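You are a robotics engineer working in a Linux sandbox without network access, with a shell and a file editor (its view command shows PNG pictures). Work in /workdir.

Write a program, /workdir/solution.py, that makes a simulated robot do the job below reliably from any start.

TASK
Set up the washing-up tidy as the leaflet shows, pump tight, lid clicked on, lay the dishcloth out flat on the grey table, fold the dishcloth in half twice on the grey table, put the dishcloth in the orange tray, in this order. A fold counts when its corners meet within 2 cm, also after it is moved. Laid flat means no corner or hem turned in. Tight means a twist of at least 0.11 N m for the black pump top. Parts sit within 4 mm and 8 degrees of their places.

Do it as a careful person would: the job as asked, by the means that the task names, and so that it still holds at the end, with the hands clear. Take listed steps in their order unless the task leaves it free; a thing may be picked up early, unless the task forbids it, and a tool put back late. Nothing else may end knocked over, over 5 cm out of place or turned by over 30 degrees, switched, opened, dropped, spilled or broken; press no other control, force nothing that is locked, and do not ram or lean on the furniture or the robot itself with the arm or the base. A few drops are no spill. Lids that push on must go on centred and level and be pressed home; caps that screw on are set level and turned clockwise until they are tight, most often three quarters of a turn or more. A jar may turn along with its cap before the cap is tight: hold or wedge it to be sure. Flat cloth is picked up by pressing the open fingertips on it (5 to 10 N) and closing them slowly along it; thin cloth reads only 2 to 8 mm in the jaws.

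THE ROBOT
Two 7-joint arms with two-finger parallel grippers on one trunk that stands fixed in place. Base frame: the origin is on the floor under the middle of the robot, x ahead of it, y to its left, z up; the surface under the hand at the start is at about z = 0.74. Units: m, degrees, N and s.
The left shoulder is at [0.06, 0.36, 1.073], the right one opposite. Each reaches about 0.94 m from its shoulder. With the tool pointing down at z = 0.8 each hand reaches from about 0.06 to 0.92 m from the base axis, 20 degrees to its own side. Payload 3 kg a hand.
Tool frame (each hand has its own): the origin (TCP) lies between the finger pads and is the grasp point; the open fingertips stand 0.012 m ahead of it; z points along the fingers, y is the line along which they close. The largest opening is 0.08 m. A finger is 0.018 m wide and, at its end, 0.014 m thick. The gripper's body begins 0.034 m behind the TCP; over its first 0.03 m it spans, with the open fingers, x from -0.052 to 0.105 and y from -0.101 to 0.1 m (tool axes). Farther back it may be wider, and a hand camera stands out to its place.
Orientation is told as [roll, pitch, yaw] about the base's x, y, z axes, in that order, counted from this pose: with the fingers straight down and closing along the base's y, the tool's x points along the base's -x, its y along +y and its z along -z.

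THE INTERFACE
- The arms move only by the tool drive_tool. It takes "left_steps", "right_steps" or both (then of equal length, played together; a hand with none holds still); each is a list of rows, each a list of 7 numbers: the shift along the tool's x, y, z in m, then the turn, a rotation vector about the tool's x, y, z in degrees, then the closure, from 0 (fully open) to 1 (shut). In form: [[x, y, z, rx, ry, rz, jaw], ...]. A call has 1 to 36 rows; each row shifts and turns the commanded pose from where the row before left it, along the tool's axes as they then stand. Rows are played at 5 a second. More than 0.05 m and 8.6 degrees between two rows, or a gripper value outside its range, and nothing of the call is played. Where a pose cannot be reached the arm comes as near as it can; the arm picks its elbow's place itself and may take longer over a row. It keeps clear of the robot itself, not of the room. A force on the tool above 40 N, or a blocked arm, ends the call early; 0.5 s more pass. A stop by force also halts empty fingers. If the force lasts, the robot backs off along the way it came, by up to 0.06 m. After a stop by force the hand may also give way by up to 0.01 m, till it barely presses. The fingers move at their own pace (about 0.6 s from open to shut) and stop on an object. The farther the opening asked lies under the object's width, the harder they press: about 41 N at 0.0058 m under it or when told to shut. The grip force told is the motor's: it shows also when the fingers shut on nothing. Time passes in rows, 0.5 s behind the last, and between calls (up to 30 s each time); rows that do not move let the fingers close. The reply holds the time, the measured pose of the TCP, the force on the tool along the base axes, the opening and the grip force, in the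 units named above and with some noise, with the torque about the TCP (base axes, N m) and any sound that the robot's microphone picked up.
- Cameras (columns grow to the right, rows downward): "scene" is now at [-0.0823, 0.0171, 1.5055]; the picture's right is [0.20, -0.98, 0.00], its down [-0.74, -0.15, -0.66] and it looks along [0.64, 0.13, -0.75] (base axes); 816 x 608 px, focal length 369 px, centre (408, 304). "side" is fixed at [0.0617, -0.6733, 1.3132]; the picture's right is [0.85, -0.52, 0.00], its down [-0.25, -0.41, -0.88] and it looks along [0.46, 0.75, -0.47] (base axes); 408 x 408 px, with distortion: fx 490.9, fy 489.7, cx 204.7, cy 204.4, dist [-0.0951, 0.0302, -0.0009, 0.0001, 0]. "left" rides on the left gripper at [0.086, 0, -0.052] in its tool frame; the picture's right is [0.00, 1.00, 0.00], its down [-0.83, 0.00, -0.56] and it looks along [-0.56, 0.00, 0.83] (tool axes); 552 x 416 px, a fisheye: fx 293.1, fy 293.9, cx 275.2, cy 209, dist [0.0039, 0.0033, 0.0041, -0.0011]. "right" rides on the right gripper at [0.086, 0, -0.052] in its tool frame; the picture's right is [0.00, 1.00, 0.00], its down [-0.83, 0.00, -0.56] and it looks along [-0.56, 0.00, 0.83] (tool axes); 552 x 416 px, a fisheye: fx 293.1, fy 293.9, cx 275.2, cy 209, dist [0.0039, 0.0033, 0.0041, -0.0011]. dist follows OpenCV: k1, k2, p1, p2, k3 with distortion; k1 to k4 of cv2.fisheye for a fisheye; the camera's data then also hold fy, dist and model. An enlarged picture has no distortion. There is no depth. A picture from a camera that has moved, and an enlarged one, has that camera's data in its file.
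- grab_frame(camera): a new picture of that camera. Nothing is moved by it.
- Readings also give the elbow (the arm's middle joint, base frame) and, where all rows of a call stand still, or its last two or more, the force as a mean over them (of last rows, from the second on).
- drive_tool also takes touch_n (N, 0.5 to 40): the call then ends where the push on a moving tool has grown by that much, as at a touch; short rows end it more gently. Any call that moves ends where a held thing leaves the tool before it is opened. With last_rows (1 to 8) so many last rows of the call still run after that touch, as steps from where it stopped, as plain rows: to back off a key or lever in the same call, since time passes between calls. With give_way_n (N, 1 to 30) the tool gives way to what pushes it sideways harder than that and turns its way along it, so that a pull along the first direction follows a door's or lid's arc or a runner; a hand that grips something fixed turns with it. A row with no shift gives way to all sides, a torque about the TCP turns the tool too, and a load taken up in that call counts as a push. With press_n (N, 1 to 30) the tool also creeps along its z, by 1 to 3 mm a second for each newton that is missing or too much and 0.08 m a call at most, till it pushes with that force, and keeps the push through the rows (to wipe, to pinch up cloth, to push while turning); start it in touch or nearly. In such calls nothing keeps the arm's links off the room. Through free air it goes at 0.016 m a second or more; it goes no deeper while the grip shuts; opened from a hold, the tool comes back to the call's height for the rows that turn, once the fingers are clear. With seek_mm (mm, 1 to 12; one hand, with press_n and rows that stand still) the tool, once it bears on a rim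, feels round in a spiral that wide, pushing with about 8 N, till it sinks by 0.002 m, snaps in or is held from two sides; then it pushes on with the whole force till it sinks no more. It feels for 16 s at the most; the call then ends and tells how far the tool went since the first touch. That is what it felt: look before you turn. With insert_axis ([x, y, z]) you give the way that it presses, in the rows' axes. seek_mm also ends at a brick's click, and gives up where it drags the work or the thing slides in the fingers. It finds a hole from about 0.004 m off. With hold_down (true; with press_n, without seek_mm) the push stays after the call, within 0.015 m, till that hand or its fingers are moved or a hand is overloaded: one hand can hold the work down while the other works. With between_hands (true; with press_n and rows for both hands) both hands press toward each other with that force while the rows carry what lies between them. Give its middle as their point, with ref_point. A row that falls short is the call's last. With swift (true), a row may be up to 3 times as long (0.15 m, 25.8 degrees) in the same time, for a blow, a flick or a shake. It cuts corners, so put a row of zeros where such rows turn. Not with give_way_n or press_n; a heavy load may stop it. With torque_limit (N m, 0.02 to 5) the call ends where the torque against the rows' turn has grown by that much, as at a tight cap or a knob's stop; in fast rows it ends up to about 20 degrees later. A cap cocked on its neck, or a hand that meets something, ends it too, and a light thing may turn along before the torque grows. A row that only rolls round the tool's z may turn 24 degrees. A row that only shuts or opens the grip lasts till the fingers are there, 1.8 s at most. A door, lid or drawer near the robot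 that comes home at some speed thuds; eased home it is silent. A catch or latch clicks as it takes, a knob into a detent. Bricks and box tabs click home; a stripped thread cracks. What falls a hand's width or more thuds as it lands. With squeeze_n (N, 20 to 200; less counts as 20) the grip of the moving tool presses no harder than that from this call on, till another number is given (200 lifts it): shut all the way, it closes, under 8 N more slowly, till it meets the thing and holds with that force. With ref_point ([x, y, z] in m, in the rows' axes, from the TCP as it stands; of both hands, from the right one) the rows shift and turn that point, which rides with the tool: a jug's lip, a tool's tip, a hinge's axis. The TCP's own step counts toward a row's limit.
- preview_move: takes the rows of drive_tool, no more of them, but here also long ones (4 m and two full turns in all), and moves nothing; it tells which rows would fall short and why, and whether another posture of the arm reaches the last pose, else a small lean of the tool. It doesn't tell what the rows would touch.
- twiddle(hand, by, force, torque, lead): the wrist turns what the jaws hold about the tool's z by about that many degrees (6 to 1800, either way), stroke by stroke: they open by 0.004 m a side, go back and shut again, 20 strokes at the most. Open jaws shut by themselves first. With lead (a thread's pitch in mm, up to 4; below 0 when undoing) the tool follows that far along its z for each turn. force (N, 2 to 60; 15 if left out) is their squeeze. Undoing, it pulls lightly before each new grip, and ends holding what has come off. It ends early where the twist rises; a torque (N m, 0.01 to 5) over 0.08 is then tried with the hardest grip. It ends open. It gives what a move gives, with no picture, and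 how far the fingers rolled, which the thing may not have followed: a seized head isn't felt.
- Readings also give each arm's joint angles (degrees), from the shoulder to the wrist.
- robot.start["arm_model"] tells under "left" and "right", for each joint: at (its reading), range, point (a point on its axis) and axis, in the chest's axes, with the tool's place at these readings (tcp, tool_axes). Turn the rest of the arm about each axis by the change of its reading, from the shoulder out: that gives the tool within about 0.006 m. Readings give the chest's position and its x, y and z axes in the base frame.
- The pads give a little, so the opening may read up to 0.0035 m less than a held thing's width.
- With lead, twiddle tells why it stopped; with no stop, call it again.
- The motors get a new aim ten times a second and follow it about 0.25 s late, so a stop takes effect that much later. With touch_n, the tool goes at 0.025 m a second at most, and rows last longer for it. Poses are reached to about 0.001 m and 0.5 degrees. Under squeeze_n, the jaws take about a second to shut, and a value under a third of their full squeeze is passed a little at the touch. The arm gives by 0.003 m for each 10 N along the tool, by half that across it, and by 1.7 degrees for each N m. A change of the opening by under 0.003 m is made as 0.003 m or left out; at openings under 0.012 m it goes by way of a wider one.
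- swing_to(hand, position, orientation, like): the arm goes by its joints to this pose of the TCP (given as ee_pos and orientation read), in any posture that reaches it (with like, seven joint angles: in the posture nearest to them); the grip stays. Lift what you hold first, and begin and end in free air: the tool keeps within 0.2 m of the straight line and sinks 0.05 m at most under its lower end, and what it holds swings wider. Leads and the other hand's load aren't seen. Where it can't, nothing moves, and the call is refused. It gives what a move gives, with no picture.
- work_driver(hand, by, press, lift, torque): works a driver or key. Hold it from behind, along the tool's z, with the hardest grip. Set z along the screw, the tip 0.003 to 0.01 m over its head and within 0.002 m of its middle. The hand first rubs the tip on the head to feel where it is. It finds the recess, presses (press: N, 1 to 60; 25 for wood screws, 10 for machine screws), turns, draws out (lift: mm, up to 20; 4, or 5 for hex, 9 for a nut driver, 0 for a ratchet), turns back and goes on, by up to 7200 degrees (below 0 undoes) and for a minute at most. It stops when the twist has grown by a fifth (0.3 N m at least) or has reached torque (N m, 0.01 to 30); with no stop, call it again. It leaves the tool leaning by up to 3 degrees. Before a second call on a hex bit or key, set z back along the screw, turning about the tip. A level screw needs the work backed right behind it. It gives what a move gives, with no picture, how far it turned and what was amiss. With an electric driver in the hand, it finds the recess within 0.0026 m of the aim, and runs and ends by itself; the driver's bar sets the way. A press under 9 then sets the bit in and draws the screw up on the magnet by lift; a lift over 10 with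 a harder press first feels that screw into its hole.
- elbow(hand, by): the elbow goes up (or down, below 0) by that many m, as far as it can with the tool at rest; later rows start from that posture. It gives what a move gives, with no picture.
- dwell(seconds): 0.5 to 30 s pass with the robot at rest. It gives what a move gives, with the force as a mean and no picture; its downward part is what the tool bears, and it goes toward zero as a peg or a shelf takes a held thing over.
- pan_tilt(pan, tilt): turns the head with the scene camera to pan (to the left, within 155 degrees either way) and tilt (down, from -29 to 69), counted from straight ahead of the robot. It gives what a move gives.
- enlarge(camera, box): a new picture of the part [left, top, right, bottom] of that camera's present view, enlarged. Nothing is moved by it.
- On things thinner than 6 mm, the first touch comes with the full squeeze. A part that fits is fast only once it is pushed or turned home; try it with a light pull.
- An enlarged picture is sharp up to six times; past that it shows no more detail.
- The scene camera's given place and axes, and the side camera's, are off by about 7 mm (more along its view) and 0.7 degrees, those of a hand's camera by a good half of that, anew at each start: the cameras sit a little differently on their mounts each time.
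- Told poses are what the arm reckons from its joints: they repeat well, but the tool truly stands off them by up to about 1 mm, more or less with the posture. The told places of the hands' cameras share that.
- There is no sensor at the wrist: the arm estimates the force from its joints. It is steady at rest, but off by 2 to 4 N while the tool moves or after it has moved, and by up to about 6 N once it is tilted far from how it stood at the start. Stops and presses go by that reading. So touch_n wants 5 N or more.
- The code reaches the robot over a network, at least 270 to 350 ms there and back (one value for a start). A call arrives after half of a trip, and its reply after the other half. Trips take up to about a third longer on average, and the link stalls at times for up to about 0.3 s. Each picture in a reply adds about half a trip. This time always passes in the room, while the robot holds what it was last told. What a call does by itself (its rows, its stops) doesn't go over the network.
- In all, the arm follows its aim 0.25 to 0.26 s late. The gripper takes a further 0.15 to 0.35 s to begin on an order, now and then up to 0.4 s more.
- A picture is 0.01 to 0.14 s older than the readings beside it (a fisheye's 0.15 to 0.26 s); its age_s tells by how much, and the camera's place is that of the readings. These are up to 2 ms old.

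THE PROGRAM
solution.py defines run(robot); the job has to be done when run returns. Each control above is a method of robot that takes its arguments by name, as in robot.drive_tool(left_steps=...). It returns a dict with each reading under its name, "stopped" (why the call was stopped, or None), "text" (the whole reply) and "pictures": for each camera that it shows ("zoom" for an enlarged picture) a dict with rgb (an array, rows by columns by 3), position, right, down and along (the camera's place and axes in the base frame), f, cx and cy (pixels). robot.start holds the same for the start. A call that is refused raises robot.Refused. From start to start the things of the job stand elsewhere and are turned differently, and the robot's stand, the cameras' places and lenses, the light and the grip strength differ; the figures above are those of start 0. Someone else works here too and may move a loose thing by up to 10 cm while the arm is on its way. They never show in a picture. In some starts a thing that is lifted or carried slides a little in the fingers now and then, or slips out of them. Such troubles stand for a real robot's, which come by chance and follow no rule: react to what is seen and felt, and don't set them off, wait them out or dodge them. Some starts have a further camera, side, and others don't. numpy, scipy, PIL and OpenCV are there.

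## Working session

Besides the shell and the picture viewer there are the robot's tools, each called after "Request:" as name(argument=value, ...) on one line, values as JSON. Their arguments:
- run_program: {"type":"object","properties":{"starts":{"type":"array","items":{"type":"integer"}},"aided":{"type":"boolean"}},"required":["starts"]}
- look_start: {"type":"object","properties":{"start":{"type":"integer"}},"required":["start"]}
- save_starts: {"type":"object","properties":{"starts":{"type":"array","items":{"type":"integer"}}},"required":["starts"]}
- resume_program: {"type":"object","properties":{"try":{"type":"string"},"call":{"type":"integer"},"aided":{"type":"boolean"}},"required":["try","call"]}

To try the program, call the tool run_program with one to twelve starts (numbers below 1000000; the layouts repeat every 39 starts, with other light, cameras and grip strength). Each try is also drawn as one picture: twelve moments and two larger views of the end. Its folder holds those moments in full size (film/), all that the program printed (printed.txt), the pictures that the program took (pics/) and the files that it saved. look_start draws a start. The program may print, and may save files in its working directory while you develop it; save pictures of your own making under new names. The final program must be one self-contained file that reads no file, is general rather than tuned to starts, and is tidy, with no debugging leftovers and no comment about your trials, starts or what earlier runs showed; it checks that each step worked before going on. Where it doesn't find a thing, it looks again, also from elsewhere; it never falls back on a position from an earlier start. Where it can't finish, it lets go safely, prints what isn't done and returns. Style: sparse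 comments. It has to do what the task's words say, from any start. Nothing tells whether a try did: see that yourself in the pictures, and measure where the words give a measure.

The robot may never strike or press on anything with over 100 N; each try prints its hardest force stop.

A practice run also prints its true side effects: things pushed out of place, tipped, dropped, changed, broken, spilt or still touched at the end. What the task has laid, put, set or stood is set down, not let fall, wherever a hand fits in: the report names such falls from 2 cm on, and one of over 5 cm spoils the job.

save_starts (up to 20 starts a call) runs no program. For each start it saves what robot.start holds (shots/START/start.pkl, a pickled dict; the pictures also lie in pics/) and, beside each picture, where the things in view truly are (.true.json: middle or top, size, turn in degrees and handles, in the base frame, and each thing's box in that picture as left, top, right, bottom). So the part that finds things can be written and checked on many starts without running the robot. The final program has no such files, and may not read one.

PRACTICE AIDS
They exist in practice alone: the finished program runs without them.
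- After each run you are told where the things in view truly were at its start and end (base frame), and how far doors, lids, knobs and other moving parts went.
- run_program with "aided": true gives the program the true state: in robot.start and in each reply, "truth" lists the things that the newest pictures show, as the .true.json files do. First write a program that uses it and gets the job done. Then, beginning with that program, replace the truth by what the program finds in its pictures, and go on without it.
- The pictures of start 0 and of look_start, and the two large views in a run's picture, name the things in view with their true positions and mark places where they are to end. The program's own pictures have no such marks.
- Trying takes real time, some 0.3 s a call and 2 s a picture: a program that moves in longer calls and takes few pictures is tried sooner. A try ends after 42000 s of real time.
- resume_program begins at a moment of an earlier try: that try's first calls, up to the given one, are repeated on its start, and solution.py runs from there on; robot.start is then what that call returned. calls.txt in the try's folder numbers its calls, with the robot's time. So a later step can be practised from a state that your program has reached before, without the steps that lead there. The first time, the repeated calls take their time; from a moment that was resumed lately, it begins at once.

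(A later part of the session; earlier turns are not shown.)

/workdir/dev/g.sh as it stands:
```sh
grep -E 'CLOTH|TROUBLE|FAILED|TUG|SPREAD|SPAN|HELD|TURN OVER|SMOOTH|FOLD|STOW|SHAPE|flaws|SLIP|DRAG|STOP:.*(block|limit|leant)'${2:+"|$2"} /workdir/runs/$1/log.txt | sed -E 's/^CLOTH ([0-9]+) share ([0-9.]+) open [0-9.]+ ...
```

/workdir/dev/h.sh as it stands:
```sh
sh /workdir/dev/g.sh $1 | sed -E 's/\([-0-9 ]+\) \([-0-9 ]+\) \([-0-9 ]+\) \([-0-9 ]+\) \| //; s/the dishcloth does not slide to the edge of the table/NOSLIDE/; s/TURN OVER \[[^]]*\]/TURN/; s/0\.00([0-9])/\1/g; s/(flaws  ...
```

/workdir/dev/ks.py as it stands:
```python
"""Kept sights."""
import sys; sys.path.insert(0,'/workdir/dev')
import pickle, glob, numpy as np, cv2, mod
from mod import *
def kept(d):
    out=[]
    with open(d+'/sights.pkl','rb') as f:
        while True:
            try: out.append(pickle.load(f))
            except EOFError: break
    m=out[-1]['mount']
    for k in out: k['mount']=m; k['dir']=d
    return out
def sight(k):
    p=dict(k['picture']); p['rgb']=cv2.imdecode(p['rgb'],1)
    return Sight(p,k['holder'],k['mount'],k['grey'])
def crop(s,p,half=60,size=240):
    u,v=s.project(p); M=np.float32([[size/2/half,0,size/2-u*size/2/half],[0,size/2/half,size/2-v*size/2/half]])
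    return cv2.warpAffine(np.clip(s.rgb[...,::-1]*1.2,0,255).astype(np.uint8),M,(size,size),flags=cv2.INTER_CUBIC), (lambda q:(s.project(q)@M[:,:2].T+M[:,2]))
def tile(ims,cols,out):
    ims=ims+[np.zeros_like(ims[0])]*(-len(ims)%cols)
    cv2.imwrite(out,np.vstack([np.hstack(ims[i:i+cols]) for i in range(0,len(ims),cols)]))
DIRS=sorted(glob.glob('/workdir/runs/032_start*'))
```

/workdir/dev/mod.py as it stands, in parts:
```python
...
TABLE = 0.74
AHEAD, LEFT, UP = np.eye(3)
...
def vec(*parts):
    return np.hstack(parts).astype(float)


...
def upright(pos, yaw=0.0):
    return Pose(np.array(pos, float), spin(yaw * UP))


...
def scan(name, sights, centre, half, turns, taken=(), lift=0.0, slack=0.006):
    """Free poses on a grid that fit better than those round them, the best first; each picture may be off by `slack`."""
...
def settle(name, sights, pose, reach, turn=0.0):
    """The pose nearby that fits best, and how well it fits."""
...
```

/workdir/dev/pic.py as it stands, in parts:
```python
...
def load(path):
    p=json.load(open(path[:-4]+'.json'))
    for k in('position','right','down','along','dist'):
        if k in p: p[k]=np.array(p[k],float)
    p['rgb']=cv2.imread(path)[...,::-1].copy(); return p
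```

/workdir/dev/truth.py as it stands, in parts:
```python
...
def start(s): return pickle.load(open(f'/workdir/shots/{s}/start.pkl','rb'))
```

```bash
cd /workdir; sh dev/h.sh 038_start168 | cut -c1-150; echo; sh dev/h.sh 038_start164 | cut -c1-150
```

```text
(+3) C3 0.21 h79 91 31 178 96 TUG 0.15 0.37 
C4 0.22 h70 86 51 184 96 TUG 0.19 0.29 
C5 0.25 h53 105 108 190 90 SPREAD toward [0.17, 0.21] nip 0 HELD [25, 3] SPAN 0.325 25 3 
C6 0.55 h27 259 305 227 328 SPREAD toward [0.08, 0.35] nip 0 HELD [23, 0.0106] !! the grip has missed 
C7 0.54 h27 264 315 215 324 SPREAD toward [0.24, 0.35] nip 1 HELD [21, 64] SPAN 0.215 21 23 
C8 0.92 h31 228 308 278 305 TURN 0.33 
C9 0.92 h31 227 309 277 307 HELD [18, 18] 
C10 1.02 h8 268 335 273 333 SMOOTH 
C11 1.02 h6 271 336 274 333 flaws [-0.32 0.97 0.81 0.71 0.72 0.53 0.54] FOLD 
C12 0.99 h7 269 333 274 329 HELD [18, 18] SMOOTH 
C13 0.53 h14 261 31 278 10 SHAPE [276 172 288 167.] errors [ 3 5 17 2.] FOLD 
C14 0.53 h14 263 30 278 11 HELD [28, 25] SMOOTH 
C15 0.27 h24 12 29 36 16 SHAPE [162 139 188 142.] errors [-8 2 15 -3.] STOW 
C16 0.27 h22 12 28 35 18 HELD [3] !! the grip has missed 
(+1) C18 0.27 h21 14 28 38 18 STOW 
C19 0.27 h21 13 28 38 21 HELD [3] !! the grip has missed 
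(+1) C21 0.28 h21 14 28 39 18 STOW 
C22 0.28 h20 14 27 39 21 HELD [28] !! the grip has missed 
(+1) C24 0.28 h20 14 28 40 18 !! the dishcloth cannot be gripped 
(+1) C26 0.28 h20 14 28 40 18 SPREAD away [0.08, 0.32] nip 0 SLIP HELD [8, 46] !! the grip has missed 
C27 0.26 h29 10 21 38 14 TUG 0.29 0.18 
C28 0.27 h28 9 22 38 15 TUG 0.25 0.29 
C29 0.27 h28 16 22 39 20 SPREAD away [0.27, 0.32] nip 1 HELD [35, 18] !! the two grips are too close along the cloth 
C30 0.28 h22 10 23 54 35 TUG 0.28 0.27 
C31 0.29 h22 10 22 53 34 TUG 0.27 0.28 
C32 0.29 h22 11 21 50 33 SPREAD away [0.24, 0.19] nip 2 HELD [64, 0.0] !! the grip has missed 
C33 0.29 h27 15 27 60 37 TUG 0.21 0.19 
C34 0.29 h19 15 28 58 35 SPREAD away [0.30, 0.28] nip 0 HELD [16, 39] !! the two grips are too close along the cloth 
C35 0.23 h44 36 30 29 30 TUG 0.32 0.24 
C36 0.24 h38 38 30 25 28 TUG 0.29 0.29 SPREAD toward [0.29, 0.27] nip 1 HELD [21, 85] !! the two grips are too close along the cloth 
C37 0.27 h31 35 29 38 46 SPREAD away [0.10, 0.12] nip 2 HELD [39, 46] SPAN 0.205 39 39 
C38 0.27 h43 147 42 62 70 TUG 0.34 0.33 
C39 0.33 h32 167 36 120 67 TUG 0.26 0.12 
C40 0.35 h30 179 38 116 76 SPREAD toward [0.12, 0.26] nip 0 HELD [41, 18] !! the two grips are too close along the cloth 
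C41 0.33 h32 168 44 70 70 TUG 0.26 0.27 
C42 0.35 h26 175 43 80 66 TUG 0.27 0.27 
C43 0.35 h26 174 43 80 66 SPREAD toward [0.33, 0.27] nip 1 HELD [46, 37] SPAN 0.237 25 18 
C44 0.42 h34 143 103 157 50 TUG 0.28 0.09 
C45 0.43 h35 144 111 155 56 TUG 0.25 0.09 SPREAD toward [0.09, 0.25] nip 0 HELD [28, 0.0106] !! the grip has missed 
C46 0.42 h42 139 113 143 60 TUG 0.29 0.26 SPREAD toward [0.26, 0.29] nip 1 HELD [48, 46] !! the two grips are too close along the cloth 
(+1) C48 0.47 h42 140 139 143 67 SPREAD away [0.17, 0.22] nip 0 SLIP HELD [28, 3] !! the two grips are too close along the cloth 
C49 0.52 h29 218 117 146 176 SPREAD toward [0.27, 0.18] nip 1 HELD [0.0101, 0.0] !! the grip has missed 
C50 0.52 h27 219 114 151 173 SPREAD away [0.17, 0.16] nip 2 HELD [28, 28] !! the two grips are too close along the cloth 
C51 0.51 h23 200 148 162 171 SPREAD toward [0.23, 0.30] nip 0 HELD [62, 25] SPAN 0.296 25 25 
C52 0.69 h17 270 324 263 182 TURN 0.33 
C53 0.69 h15 269 321 265 181 HELD [18, 18] 
C54 1.00 h16 264 324 270 328 SMOOTH 
C55 1.00 h14 268 326 269 329 flaws [0.02 0.68 0.91 0.58 0.85 0.51 0.58] FOLD FAILED cap 

(+3) C3 0.28 h45 110 19 234 161 TUG 0.08 0.25 
C4 0.29 h44 113 23 240 159 TUG 0.09 0.30 
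C5 0.29 h43 114 24 241 158 SPREAD away [0.09, 0.31] nip 0 HELD [51, 5] SPAN 0.232 25 42 
C6 0.51 h44 247 51 254 310 SPREAD toward [0.33, 0.07] nip 0 HELD [27, 25] SPAN 0.267 27 25 
C7 0.81 h27 169 332 176 305 TURN 0.275 
C8 0.81 h27 169 331 178 306 HELD [19, 19] 
C9 1.01 h8 277 327 271 337 SMOOTH 
C10 1.01 h8 277 327 271 337 flaws [-0.17 0.8 0.59 0.62 0.51 0.54 0.65] #348 t736.8 drive[6] L[0.4867,0.0888,0.7544] STOP:row 6 (right hand): the force
C11 1.01 h8 277 327 271 337 SMOOTH 
C12 1.01 h8 278 327 272 337 flaws [-0.21 0.85 0.6 0.62 0.54 0.53 0.64] #377 t808.2 drive[2] L[0.4879,0.0889,0.7542] STOP:row 1 (right hand): the force
C13 1.01 h9 278 327 272 337 SMOOTH 
C14 1.01 h8 278 328 273 337 flaws [-0.22 0.85 0.61 0.64 0.52 0.52 0.66] #408 t884.0 drive[2] L[0.4881,0.0883,0.7543] STOP:row 2 (right hand): the forc
C15 1.01 h9 278 327 273 337 SMOOTH 
C16 1.01 h9 278 327 273 337 flaws [-0.23 0.9 0.57 0.62 0.51 0.53 0.64] #439 t958.3 drive[2] L[0.4883,0.088,0.7545] STOP:row 1 (right hand): the force 
C17 1.01 h9 278 327 273 337 SMOOTH 
C18 1.01 h9 278 327 273 337 flaws [-0.23 0.91 0.59 0.62 0.51 0.53 0.64] #469 t1031.1 drive[6] L[0.4878,0.0886,0.7544] STOP:row 6 (right hand): the for
C19 1.01 h9 278 327 273 337 SMOOTH 
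C20 1.01 h8 278 327 273 337 flaws [-0.22 0.88 0.61 0.62 0.49 0.51 0.63] #499 t1103.1 drive[6] L[0.4878,0.0883,0.7545] STOP:row 6 (right hand): the for
C21 1.01 h9 278 327 273 337 SMOOTH 
C22 1.01 h8 278 328 273 337 flaws [-0.23 0.82 0.61 0.6 0.48 0.52 0.65] #531 t1179.3 drive[33] L[0.4869,0.0912,0.7545] STOP:row 2 (right hand): the for
C23 1.01 h6 278 331 273 337 SMOOTH 
C24 1.02 h6 278 331 273 337 flaws [-0.34 0.86 0.57 0.62 0.47 0.54 0.67] #560 t1251.0 drive[6] L[0.4888,0.0917,0.7546] STOP:row 6 (right hand): the for
C25 1.02 h6 278 331 273 337 SMOOTH 
C26 1.02 h6 278 331 273 337 flaws [-0.35 0.93 0.57 0.59 0.5 0.56 0.65] #589 t1323.7 drive[2] L[0.4892,0.0916,0.7545] STOP:row 2 (right hand): the forc
C27 1.02 h6 278 331 273 337 SMOOTH 
C28 1.02 h6 278 331 273 337 flaws [-0.36 0.86 0.61 0.6 0.49 0.56 0.64] 
C29 1.02 h6 279 333 269 337 SMOOTH 
C30 1.02 h6 279 333 269 337 flaws [-0.32 0.73 0.65 0.65 0.56 0.48 0.55] FOLD 
C31 1.02 h5 277 333 274 333 HELD [19, 19] SMOOTH 
C32 0.52 h9 278 7 271 5 SHAPE [278 167 277 167.] errors [ 4 0 6 -2.] FOLD 
C33 0.52 h9 277 9 271 5 HELD [29, 27] SMOOTH 
C34 0.27 h17 13 10 1 2 SHAPE [173 142 171 141.] errors [5 3 3 2.] STOW 
C35 0.27 h17 13 9 2 2 HELD [61] 
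C36 0.27 h20 17 10 5 5 SHAPE [141 169 139 173.] errors [-0 -4 -3 3.] 
```

```bash
cd /workdir; grep "SEEN" runs/038_start174/log.txt | cut -c1-110 | sed -n '9,16p'; cd dev; cat > z13.py <<'E'
from ks import *
K=[k for k in kept('/workdir/runs/038_start174')]
print([(k['n'],k['wide']) for k in K])
S=[sight(k) for k in K[1:4]]; t=K[-1]['truth']['brush']['centre']; p=upright(vec(t[0],t[1],TABLE))
print(settle('brush',S,p,0.004), [round(settle('brush',[s],p,0.004)[1],2) for s in S])
c=vec(0.29+.23,0.5475-.25,TABLE)
print([q.pos.round(3) for q in scan('brush',S,c,0.29,np.eye(3)[None])])
tile([crop(sight(k),p.pos+0.03*UP,50,300)[0] for k in K[1:7]],6,'/tmp/a.png')
E
python3 z13.py
```

```text
   SEEN base fit 2.01 at [0.6434 0.2948 0.74  ] yaw -93 err [-0.6 -0.2] true yaw -93 tilt 0 foot 0.740
   SEEN bottle fit 1.84 at [0.5499 0.3742 0.74  ] yaw 0 err [-0.1  0.2] true yaw 73 tilt 0 foot 0.740
   SEEN dish fit 1.93 at [0.3444 0.4422 0.74  ] yaw 0 err [ 0.4 -0.8] true yaw 64 tilt 0 foot 0.740
   SEEN tin fit 1.91 at [0.3482 0.3213 0.74  ] yaw 0 err [ 0.2 -0.7] true yaw 176 tilt 0 foot 0.740
   SEEN lid fit 1.14 at [0.5815 0.4715 0.74  ] yaw 0 err [238.5 290.5] true yaw 26 tilt 0 foot 0.740
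   SEEN block fit 1.86 at [0.5316 0.2584 0.74  ] yaw 83 err [-0.4  0.4] true yaw -97 tilt 0 foot 0.740
   SEEN brush fit 0.49 at [0.3543 0.1883 0.74  ] yaw 0 err [-226.7 -279.7] true yaw 139 tilt 0 foot 0.740
   SEEN pump fit 0.91 at [0.3282 0.1963 0.776 ] yaw -149 err [-127.8 -184.8] true yaw 179 tilt 90 foot 0.728
[(3, False), (5, False), (7, False), (9, False), (11, False), (13, False), (15, False), (17, False), (19, False), (21, False)]
(Pose(pos=array([0.58008571, 0.46635834, 0.74      ]), axes=array([[1., 0., 0.],
       [0., 1., 0.],
       [0., 0., 1.]])), np.float32(0.68889576)) [np.float32(0.7), np.float32(0.62), np.float32(0.85)]
[array([0.58 , 0.467, 0.74 ]), array([0.776, 0.135, 0.74 ]), array([0.624, 0.379, 0.74 ]), array([0.534, 0.265, 0.74 ]), array([0.61 , 0.213, 0.74 ]), array([0.776, 0.173, 0.74 ])]
```

```bash
cd /workdir; grep -n "PLAN pump 1.8" runs/038_start171/log.txt; awk '/PLAN pump 1.8/{f=1} /short by 0.0493/{f=0} f' runs/038_start171/log.txt | cut -c1-175 | awk 'NR<22 || NR>45' | head -40; grep -h "passed its limit" runs/038_start164/log.txt | head -2 | cut -c220-420; python3 - <<'E'
import pickle
R=[]
with open('/workdir/runs/038_start164/rec.pkl','rb') as f:
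    while True:
        try: R.append(pickle.load(f))
        except EOFError: break
for i in (345,346,347,376): print(i+1,R[i][2]['left_joint angles'],R[i][2]['right_joint angles'],R[i][2]['right_elbow'],R[i][2]['left_elbow'])
E
```

```text
166:PLAN pump 1.8 0.0 0.066 room 0.0042 0.0407
PLAN pump 1.8 0.0 0.066 room 0.0042 0.0407
  #89 t245.5 drive[1]  L[0.6612,0.3525,0.9337] o[-0.1,0.0,-139.8] F[0.8,1.3,-1.4] T[-0.1,-0.07,-0.03] g0.0534  
  #90 t247.3 swing  L[0.5392,0.3655,0.9319] o[0.1,-0.1,-161.4] F[1.1,1.7,-0.5] T[-0.03,0.05,0.0] g0.0534  
  #91 t250.3 drive[2] {'touch_n': 8} L[0.5393,0.3649,0.8821] o[0.1,-0.2,-161.3] F[-0.1,-0.4,-1.7] T[0.09,0.07,0.09] g0.0534  
  #92 t-1.0 grab_ {'camera': 'left'}   
   SEEN pump fit 1.21 at [0.5388 0.3634 0.746 ] yaw -165 moved [-0.4 -1.7] err [-0.4 -0.8] true yaw -72 tilt 0 foot 0.746
  #93 t252.1 drive[1]  L[0.5388,0.364,0.8714] o[0.1,-0.2,-165.1] F[0.2,1.5,-1.2] T[-0.26,-0.1,0.06] g0.0534  
  #94 t255.4 drive[3] {'touch_n': 8} L[0.5392,0.3634,0.8123] o[0.1,-0.1,-165.0] F[0.0,0.7,-0.9] T[-0.06,-0.01,0.09] g0.0534  
  #95 t257.7 drive[1]  L[0.5392,0.3635,0.8124] o[0.1,-0.1,-165.0] F[0.1,0.7,-0.9] T[-0.06,0.0,0.08] g0.0331  
   gap 0.0331
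  #96 t259.8 drive[6]  L[0.5381,0.3636,0.9325] o[0.1,-0.1,-165.0] F[-0.6,0.6,-2.4] T[-0.17,-0.17,0.01] g0.0331  
  #97 t261.8 swing  L[0.6618,0.352,0.9414] o[0.0,0.2,-170.0] F[0.8,0.2,-2.1] T[-0.1,0.02,0.13] g0.0331  
  #98 t-1.0 grab_ {'camera': 'left'}   
   SEEN bottle fit 1.67 at [0.6619 0.3514 0.746 ] yaw 30 moved [ 0.2 -0.8] err [ 0.9 -0.6] true yaw -35 tilt 0 foot 0.746
  #99 t263.5 drive[1]  L[0.6615,0.3518,0.9419] o[0.0,0.2,-170.0] F[0.7,0.5,-2.3] T[-0.14,0.05,0.12] g0.0331  
  #100 t267.4 drive[3] {'touch_n': 8} L[0.6618,0.3521,0.8672] o[0.0,0.2,-170.0] F[-0.3,1.7,-1.0] T[-0.16,-0.15,0.12] g0.0331  
  #101 t269.3 drive[5] {'touch_n': 6} L[0.6625,0.3519,0.8584] o[0.0,0.2,-170.0] F[0.0,1.1,0.7] T[-0.21,0.03,-0.03] g0.0331 STOP:row 5 (left hand): touch 
   short by 0.0064
  #102 t271.5 drive[7] {'touch_n': 6} L[0.6628,0.3521,0.8583] o[0.0,0.2,-170.0] F[0.9,1.0,0.5] T[-0.12,0.02,0.04] g0.0331 STOP:row 7 (left hand): touch 
  #103 t273.8 drive[7] {'touch_n': 6} L[0.6606,0.3525,0.8571] o[-0.1,0.3,-169.9] F[-0.2,1.2,-0.8] T[-0.16,-0.11,0.17] g0.0331 STOP:row 7 (left hand): touch 
  #104 t276.0 drive[7] {'touch_n': 6} L[0.6621,0.3517,0.8587] o[0.0,-0.2,-170.0] F[1.8,0.4,0.2] T[0.01,0.18,-0.02] g0.0331 STOP:row 7 (left hand): touch 
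  #129 t330.6 drive[7] {'touch_n': 6} L[0.6592,0.3544,0.8606] o[0.0,0.1,-170.0] F[0.5,0.8,-3.2] T[-0.12,-0.2,0.0] g0.0331 STOP:row 6 (left hand): touch 
  #130 t333.1 drive[7] {'touch_n': 6} L[0.6632,0.3498,0.8589] o[0.0,0.1,-170.0] F[0.3,1.2,-1.6] T[-0.12,-0.08,0.02] g0.0331 STOP:row 6 (left hand): touch 
  #131 t335.3 drive[7] {'touch_n': 6} L[0.6602,0.3551,0.8602] o[0.0,0.2,-170.0] F[2.1,-0.4,-0.8] T[0.1,0.03,0.06] g0.0331 STOP:row 6 (left hand): touch 
TROUBLE the pump does not go into its place
  #132 t336.4 drive[1]  L[0.6602,0.355,0.8601] o[0.0,0.2,-170.0] F[2.1,-0.4,-0.4] T[0.1,0.02,0.08] g0.0331  
  #133 t337.7 drive[2]  L[0.6598,0.3542,0.91] o[-0.1,0.0,-170.0] F[1.3,0.5,-2.4] T[-0.05,0.1,0.03] g0.0331  
  #134 t339.7 swing  L[0.5387,0.3637,0.9319] o[-0.2,0.0,-165.0] F[1.0,0.8,-1.0] T[-0.01,0.12,0.12] g0.0331  
  #135 t343.8 drive[4] {'touch_n': 8} L[0.539,0.3635,0.8613] o[-0.2,0.0,-165.1] F[-0.7,0.6,-1.3] T[-0.04,-0.02,0.11] g0.0331 STOP:row 3 (left hand): touch 
he force on the tool passed its limit at 66 N (the readings are from after the stop) {'stops so far': '1, the hardest at 66 N'}

346 [25.6, 17.0, 2.3, 134.9, -1.7, 28.1, -180.9] [-16.5, -23.3, 77.0, 169.6, 56.8, 27.3, 95.7] [-0.0211, -0.2521, 1.371] [0.2129, 0.2829, 1.3509]
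347 [29.2, 26.8, 2.7, 134.4, -4.2, 18.9, -174.6] [-65.7, -27.9, 127.7, 156.5, 76.4, 22.2, 80.0] [0.0399, -0.1581, 1.329] [0.2468, 0.2511, 1.3181]
348 [30.5, 29.9, 1.5, 133.5, -3.2, 16.6, -175.3] [-69.6, -32.5, 132.6, 154.0, 83.9, 23.5, 74.5] [0.0409, -0.1359, 1.3099] [0.256, 0.242, 1.3061]
377 [28.9, 30.0, 2.7, 133.4, -4.4, 16.7, -174.4] [-78.7, -27.9, 140.6, 154.4, 79.6, 17.6, 46.3] [0.0712, -0.149, 1.322] [0.259, 0.2459, 1.3059]
```

```bash
cd /workdir; cat > dev/inh.py <<'E'
"""In-hand pose of the pump at the look before it is offered."""
from ks import *
for d in sorted(glob.glob('/workdir/runs/03[2348]_start*')):
    try: K=kept(d)
    except Exception: continue
    for k in K:
        if k['wide'] and 'pump' not in k['things'] and 'bottle' in k['fitted'] and 0.03<k['gap']<0.036 and 'pump' in k['truth']:
            t=k['truth']['pump']; o=(np.array(t['centre'])-k['tcp'])
            print(d.split('/')[3],k['n'],'tilt %.0f'%t['tilt'],(o@k['holder']*1000).round(1),'foot',round(1000*(t['foot_top_z'][0]-k['tcp'][2])),end=' | ')
E
cd dev; python3 inh.py | tr '|' '\n' | awk '$4>=2' ; python3 inh.py | tr '|' '\n' | wc -l; awk '/PLAN pump 1.8/{f=1} /short by 0.0493/{f=0} f' ../runs/038_start171/log.txt | grep "touch_n': 6" | sed -E 's/.*L\[([^]]*)\].*/\1/' | awk -F, '{printf("(%.1f %.1f %.1f) ",($1-0.6618)*1000,($2-0.3521)*1000,($3-0.852)*1000)}'; python3 -c "
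import pickle; s=pickle.load(open('/workdir/shots/0/start.pkl','rb')); print(s['arm_model']['right']['range'])"
```

```text
22
(0.7 -0.2 6.4) (1.0 0.0 6.3) (-1.2 0.4 5.1) (0.3 -0.4 6.7) (-0.6 0.2 5.8) (0.4 1.1 6.9) (-1.3 0.0 5.5) (1.9 -0.9 7.1) (2.1 0.5 6.1) (-1.4 -0.8 7.8) (-2.6 1.0 8.4) (2.0 0.6 6.2) (-1.7 0.1 7.9) (-0.1 -2.1 7.1) (-0.1 1.8 6.9) (0.8 -1.9 6.6) (-1.9 2.5 7.9) (1.4 2.6 6.4) (-1.1 -2.4 8.0) (3.4 -0.2 5.9) (3.6 0.7 6.4) (-3.9 -1.5 8.6) (-3.5 1.0 8.6) (3.5 0.4 6.6) (-2.7 -0.6 8.5) (2.0 -1.2 6.2) (2.5 2.3 7.6) (-3.0 -2.6 8.5) (-2.6 2.3 8.6) (1.4 -2.3 6.9) (-1.6 3.0 8.2) [[-164.0, 164.0], [-99.0, 99.0], [-164.0, 164.0], [6.0, 174.0], [-164.0, 164.0], [-33.0, 179.0], [-209.0, 119.0]]
```

View /tmp/a.png

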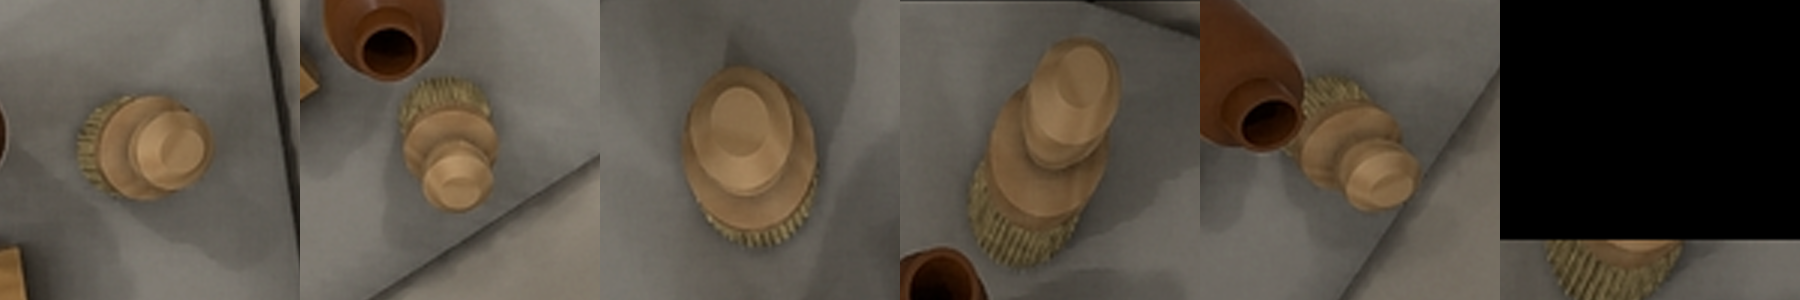

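```bash
cd /workdir; ls; ls src dev; wc -l src/*.py solution.py
```

```text
dev
pics
runs
shots
solution.py
src
start0
dev:
__pycache__
aided.py
asm0.py
b.sh
build.py
bx.sh
c1.py
c1b.py
c2.py
c3.py
c4.py
cl0.py
cl1.py
cl2.py
cl3.py
cl4.py
data.py
devhead.py
ds.py
e_sheet_old.py
exp1.py
fake.py
fits.py
fp.py
g.sh
g1.py
h.sh
inh.py
k1.py
k2.py
keep.py
kin0.py
ks.py
lay.py
lay2.py
lay3.py
lg.sh
lib0.py
mod.py
mounts.pkl
mv.py
obs0.pkl
obs1.pkl
p1.py
p2.py
p3.py
p4.py
p5.py
p6.py
p7.py
p8.py
p9.py
pic.py
plan_view.py
q.py
q1.py
q10.py
q2.py
q3.py
q4.py
q5.py
q6.py
q7.py
q8.py
q9.py
r_asm.py
r_cloth.py
r_lie.py
r_mix.py
r_res.py
rec.py
res.txt
s1.py
s2.py
seen.pkl
sh1.py
sheet.py
short.py
surveys.py
t1.py
t2.py
t3.py
told.py
tr.py
truth.py
tw.py
tw2.py
tw3.py
v
v1.py
v10.py
v11.py
v12.py
v13.py
v14.py
v15.py
v16.py
v17.py
v18.py
v19.py
v2.py
v20.py
v21.py
v22.py
v23.py
v24.py
v3.py
v4.py
v5.py
v6.py
v7.py
v8.py
v9.py
vd.py
x.py
x0.py
x1.py
x2.py
y1.py
y2.py
z1.py
z10.py
z11.py
z12.py
z13.py
z2.py
z3.py
z4.py
z5.py
z6.py
z7.py
z8.py
z9.py

src:
a_core.py
b_room.py
c_view.py
d_parts.py
e_sheet.py
f_tidy.py
g_courses.py
g_laundry.py
h_run.py
   452 src/a_core.py
    78 src/b_room.py
    70 src/c_view.py
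   380 src/d_parts.py
   153 src/e_sheet.py
   344 src/f_tidy.py
   150 src/g_courses.py
   484 src/g_laundry.py
    18 src/h_run.py
  2282 solution.py
  4411 total
```

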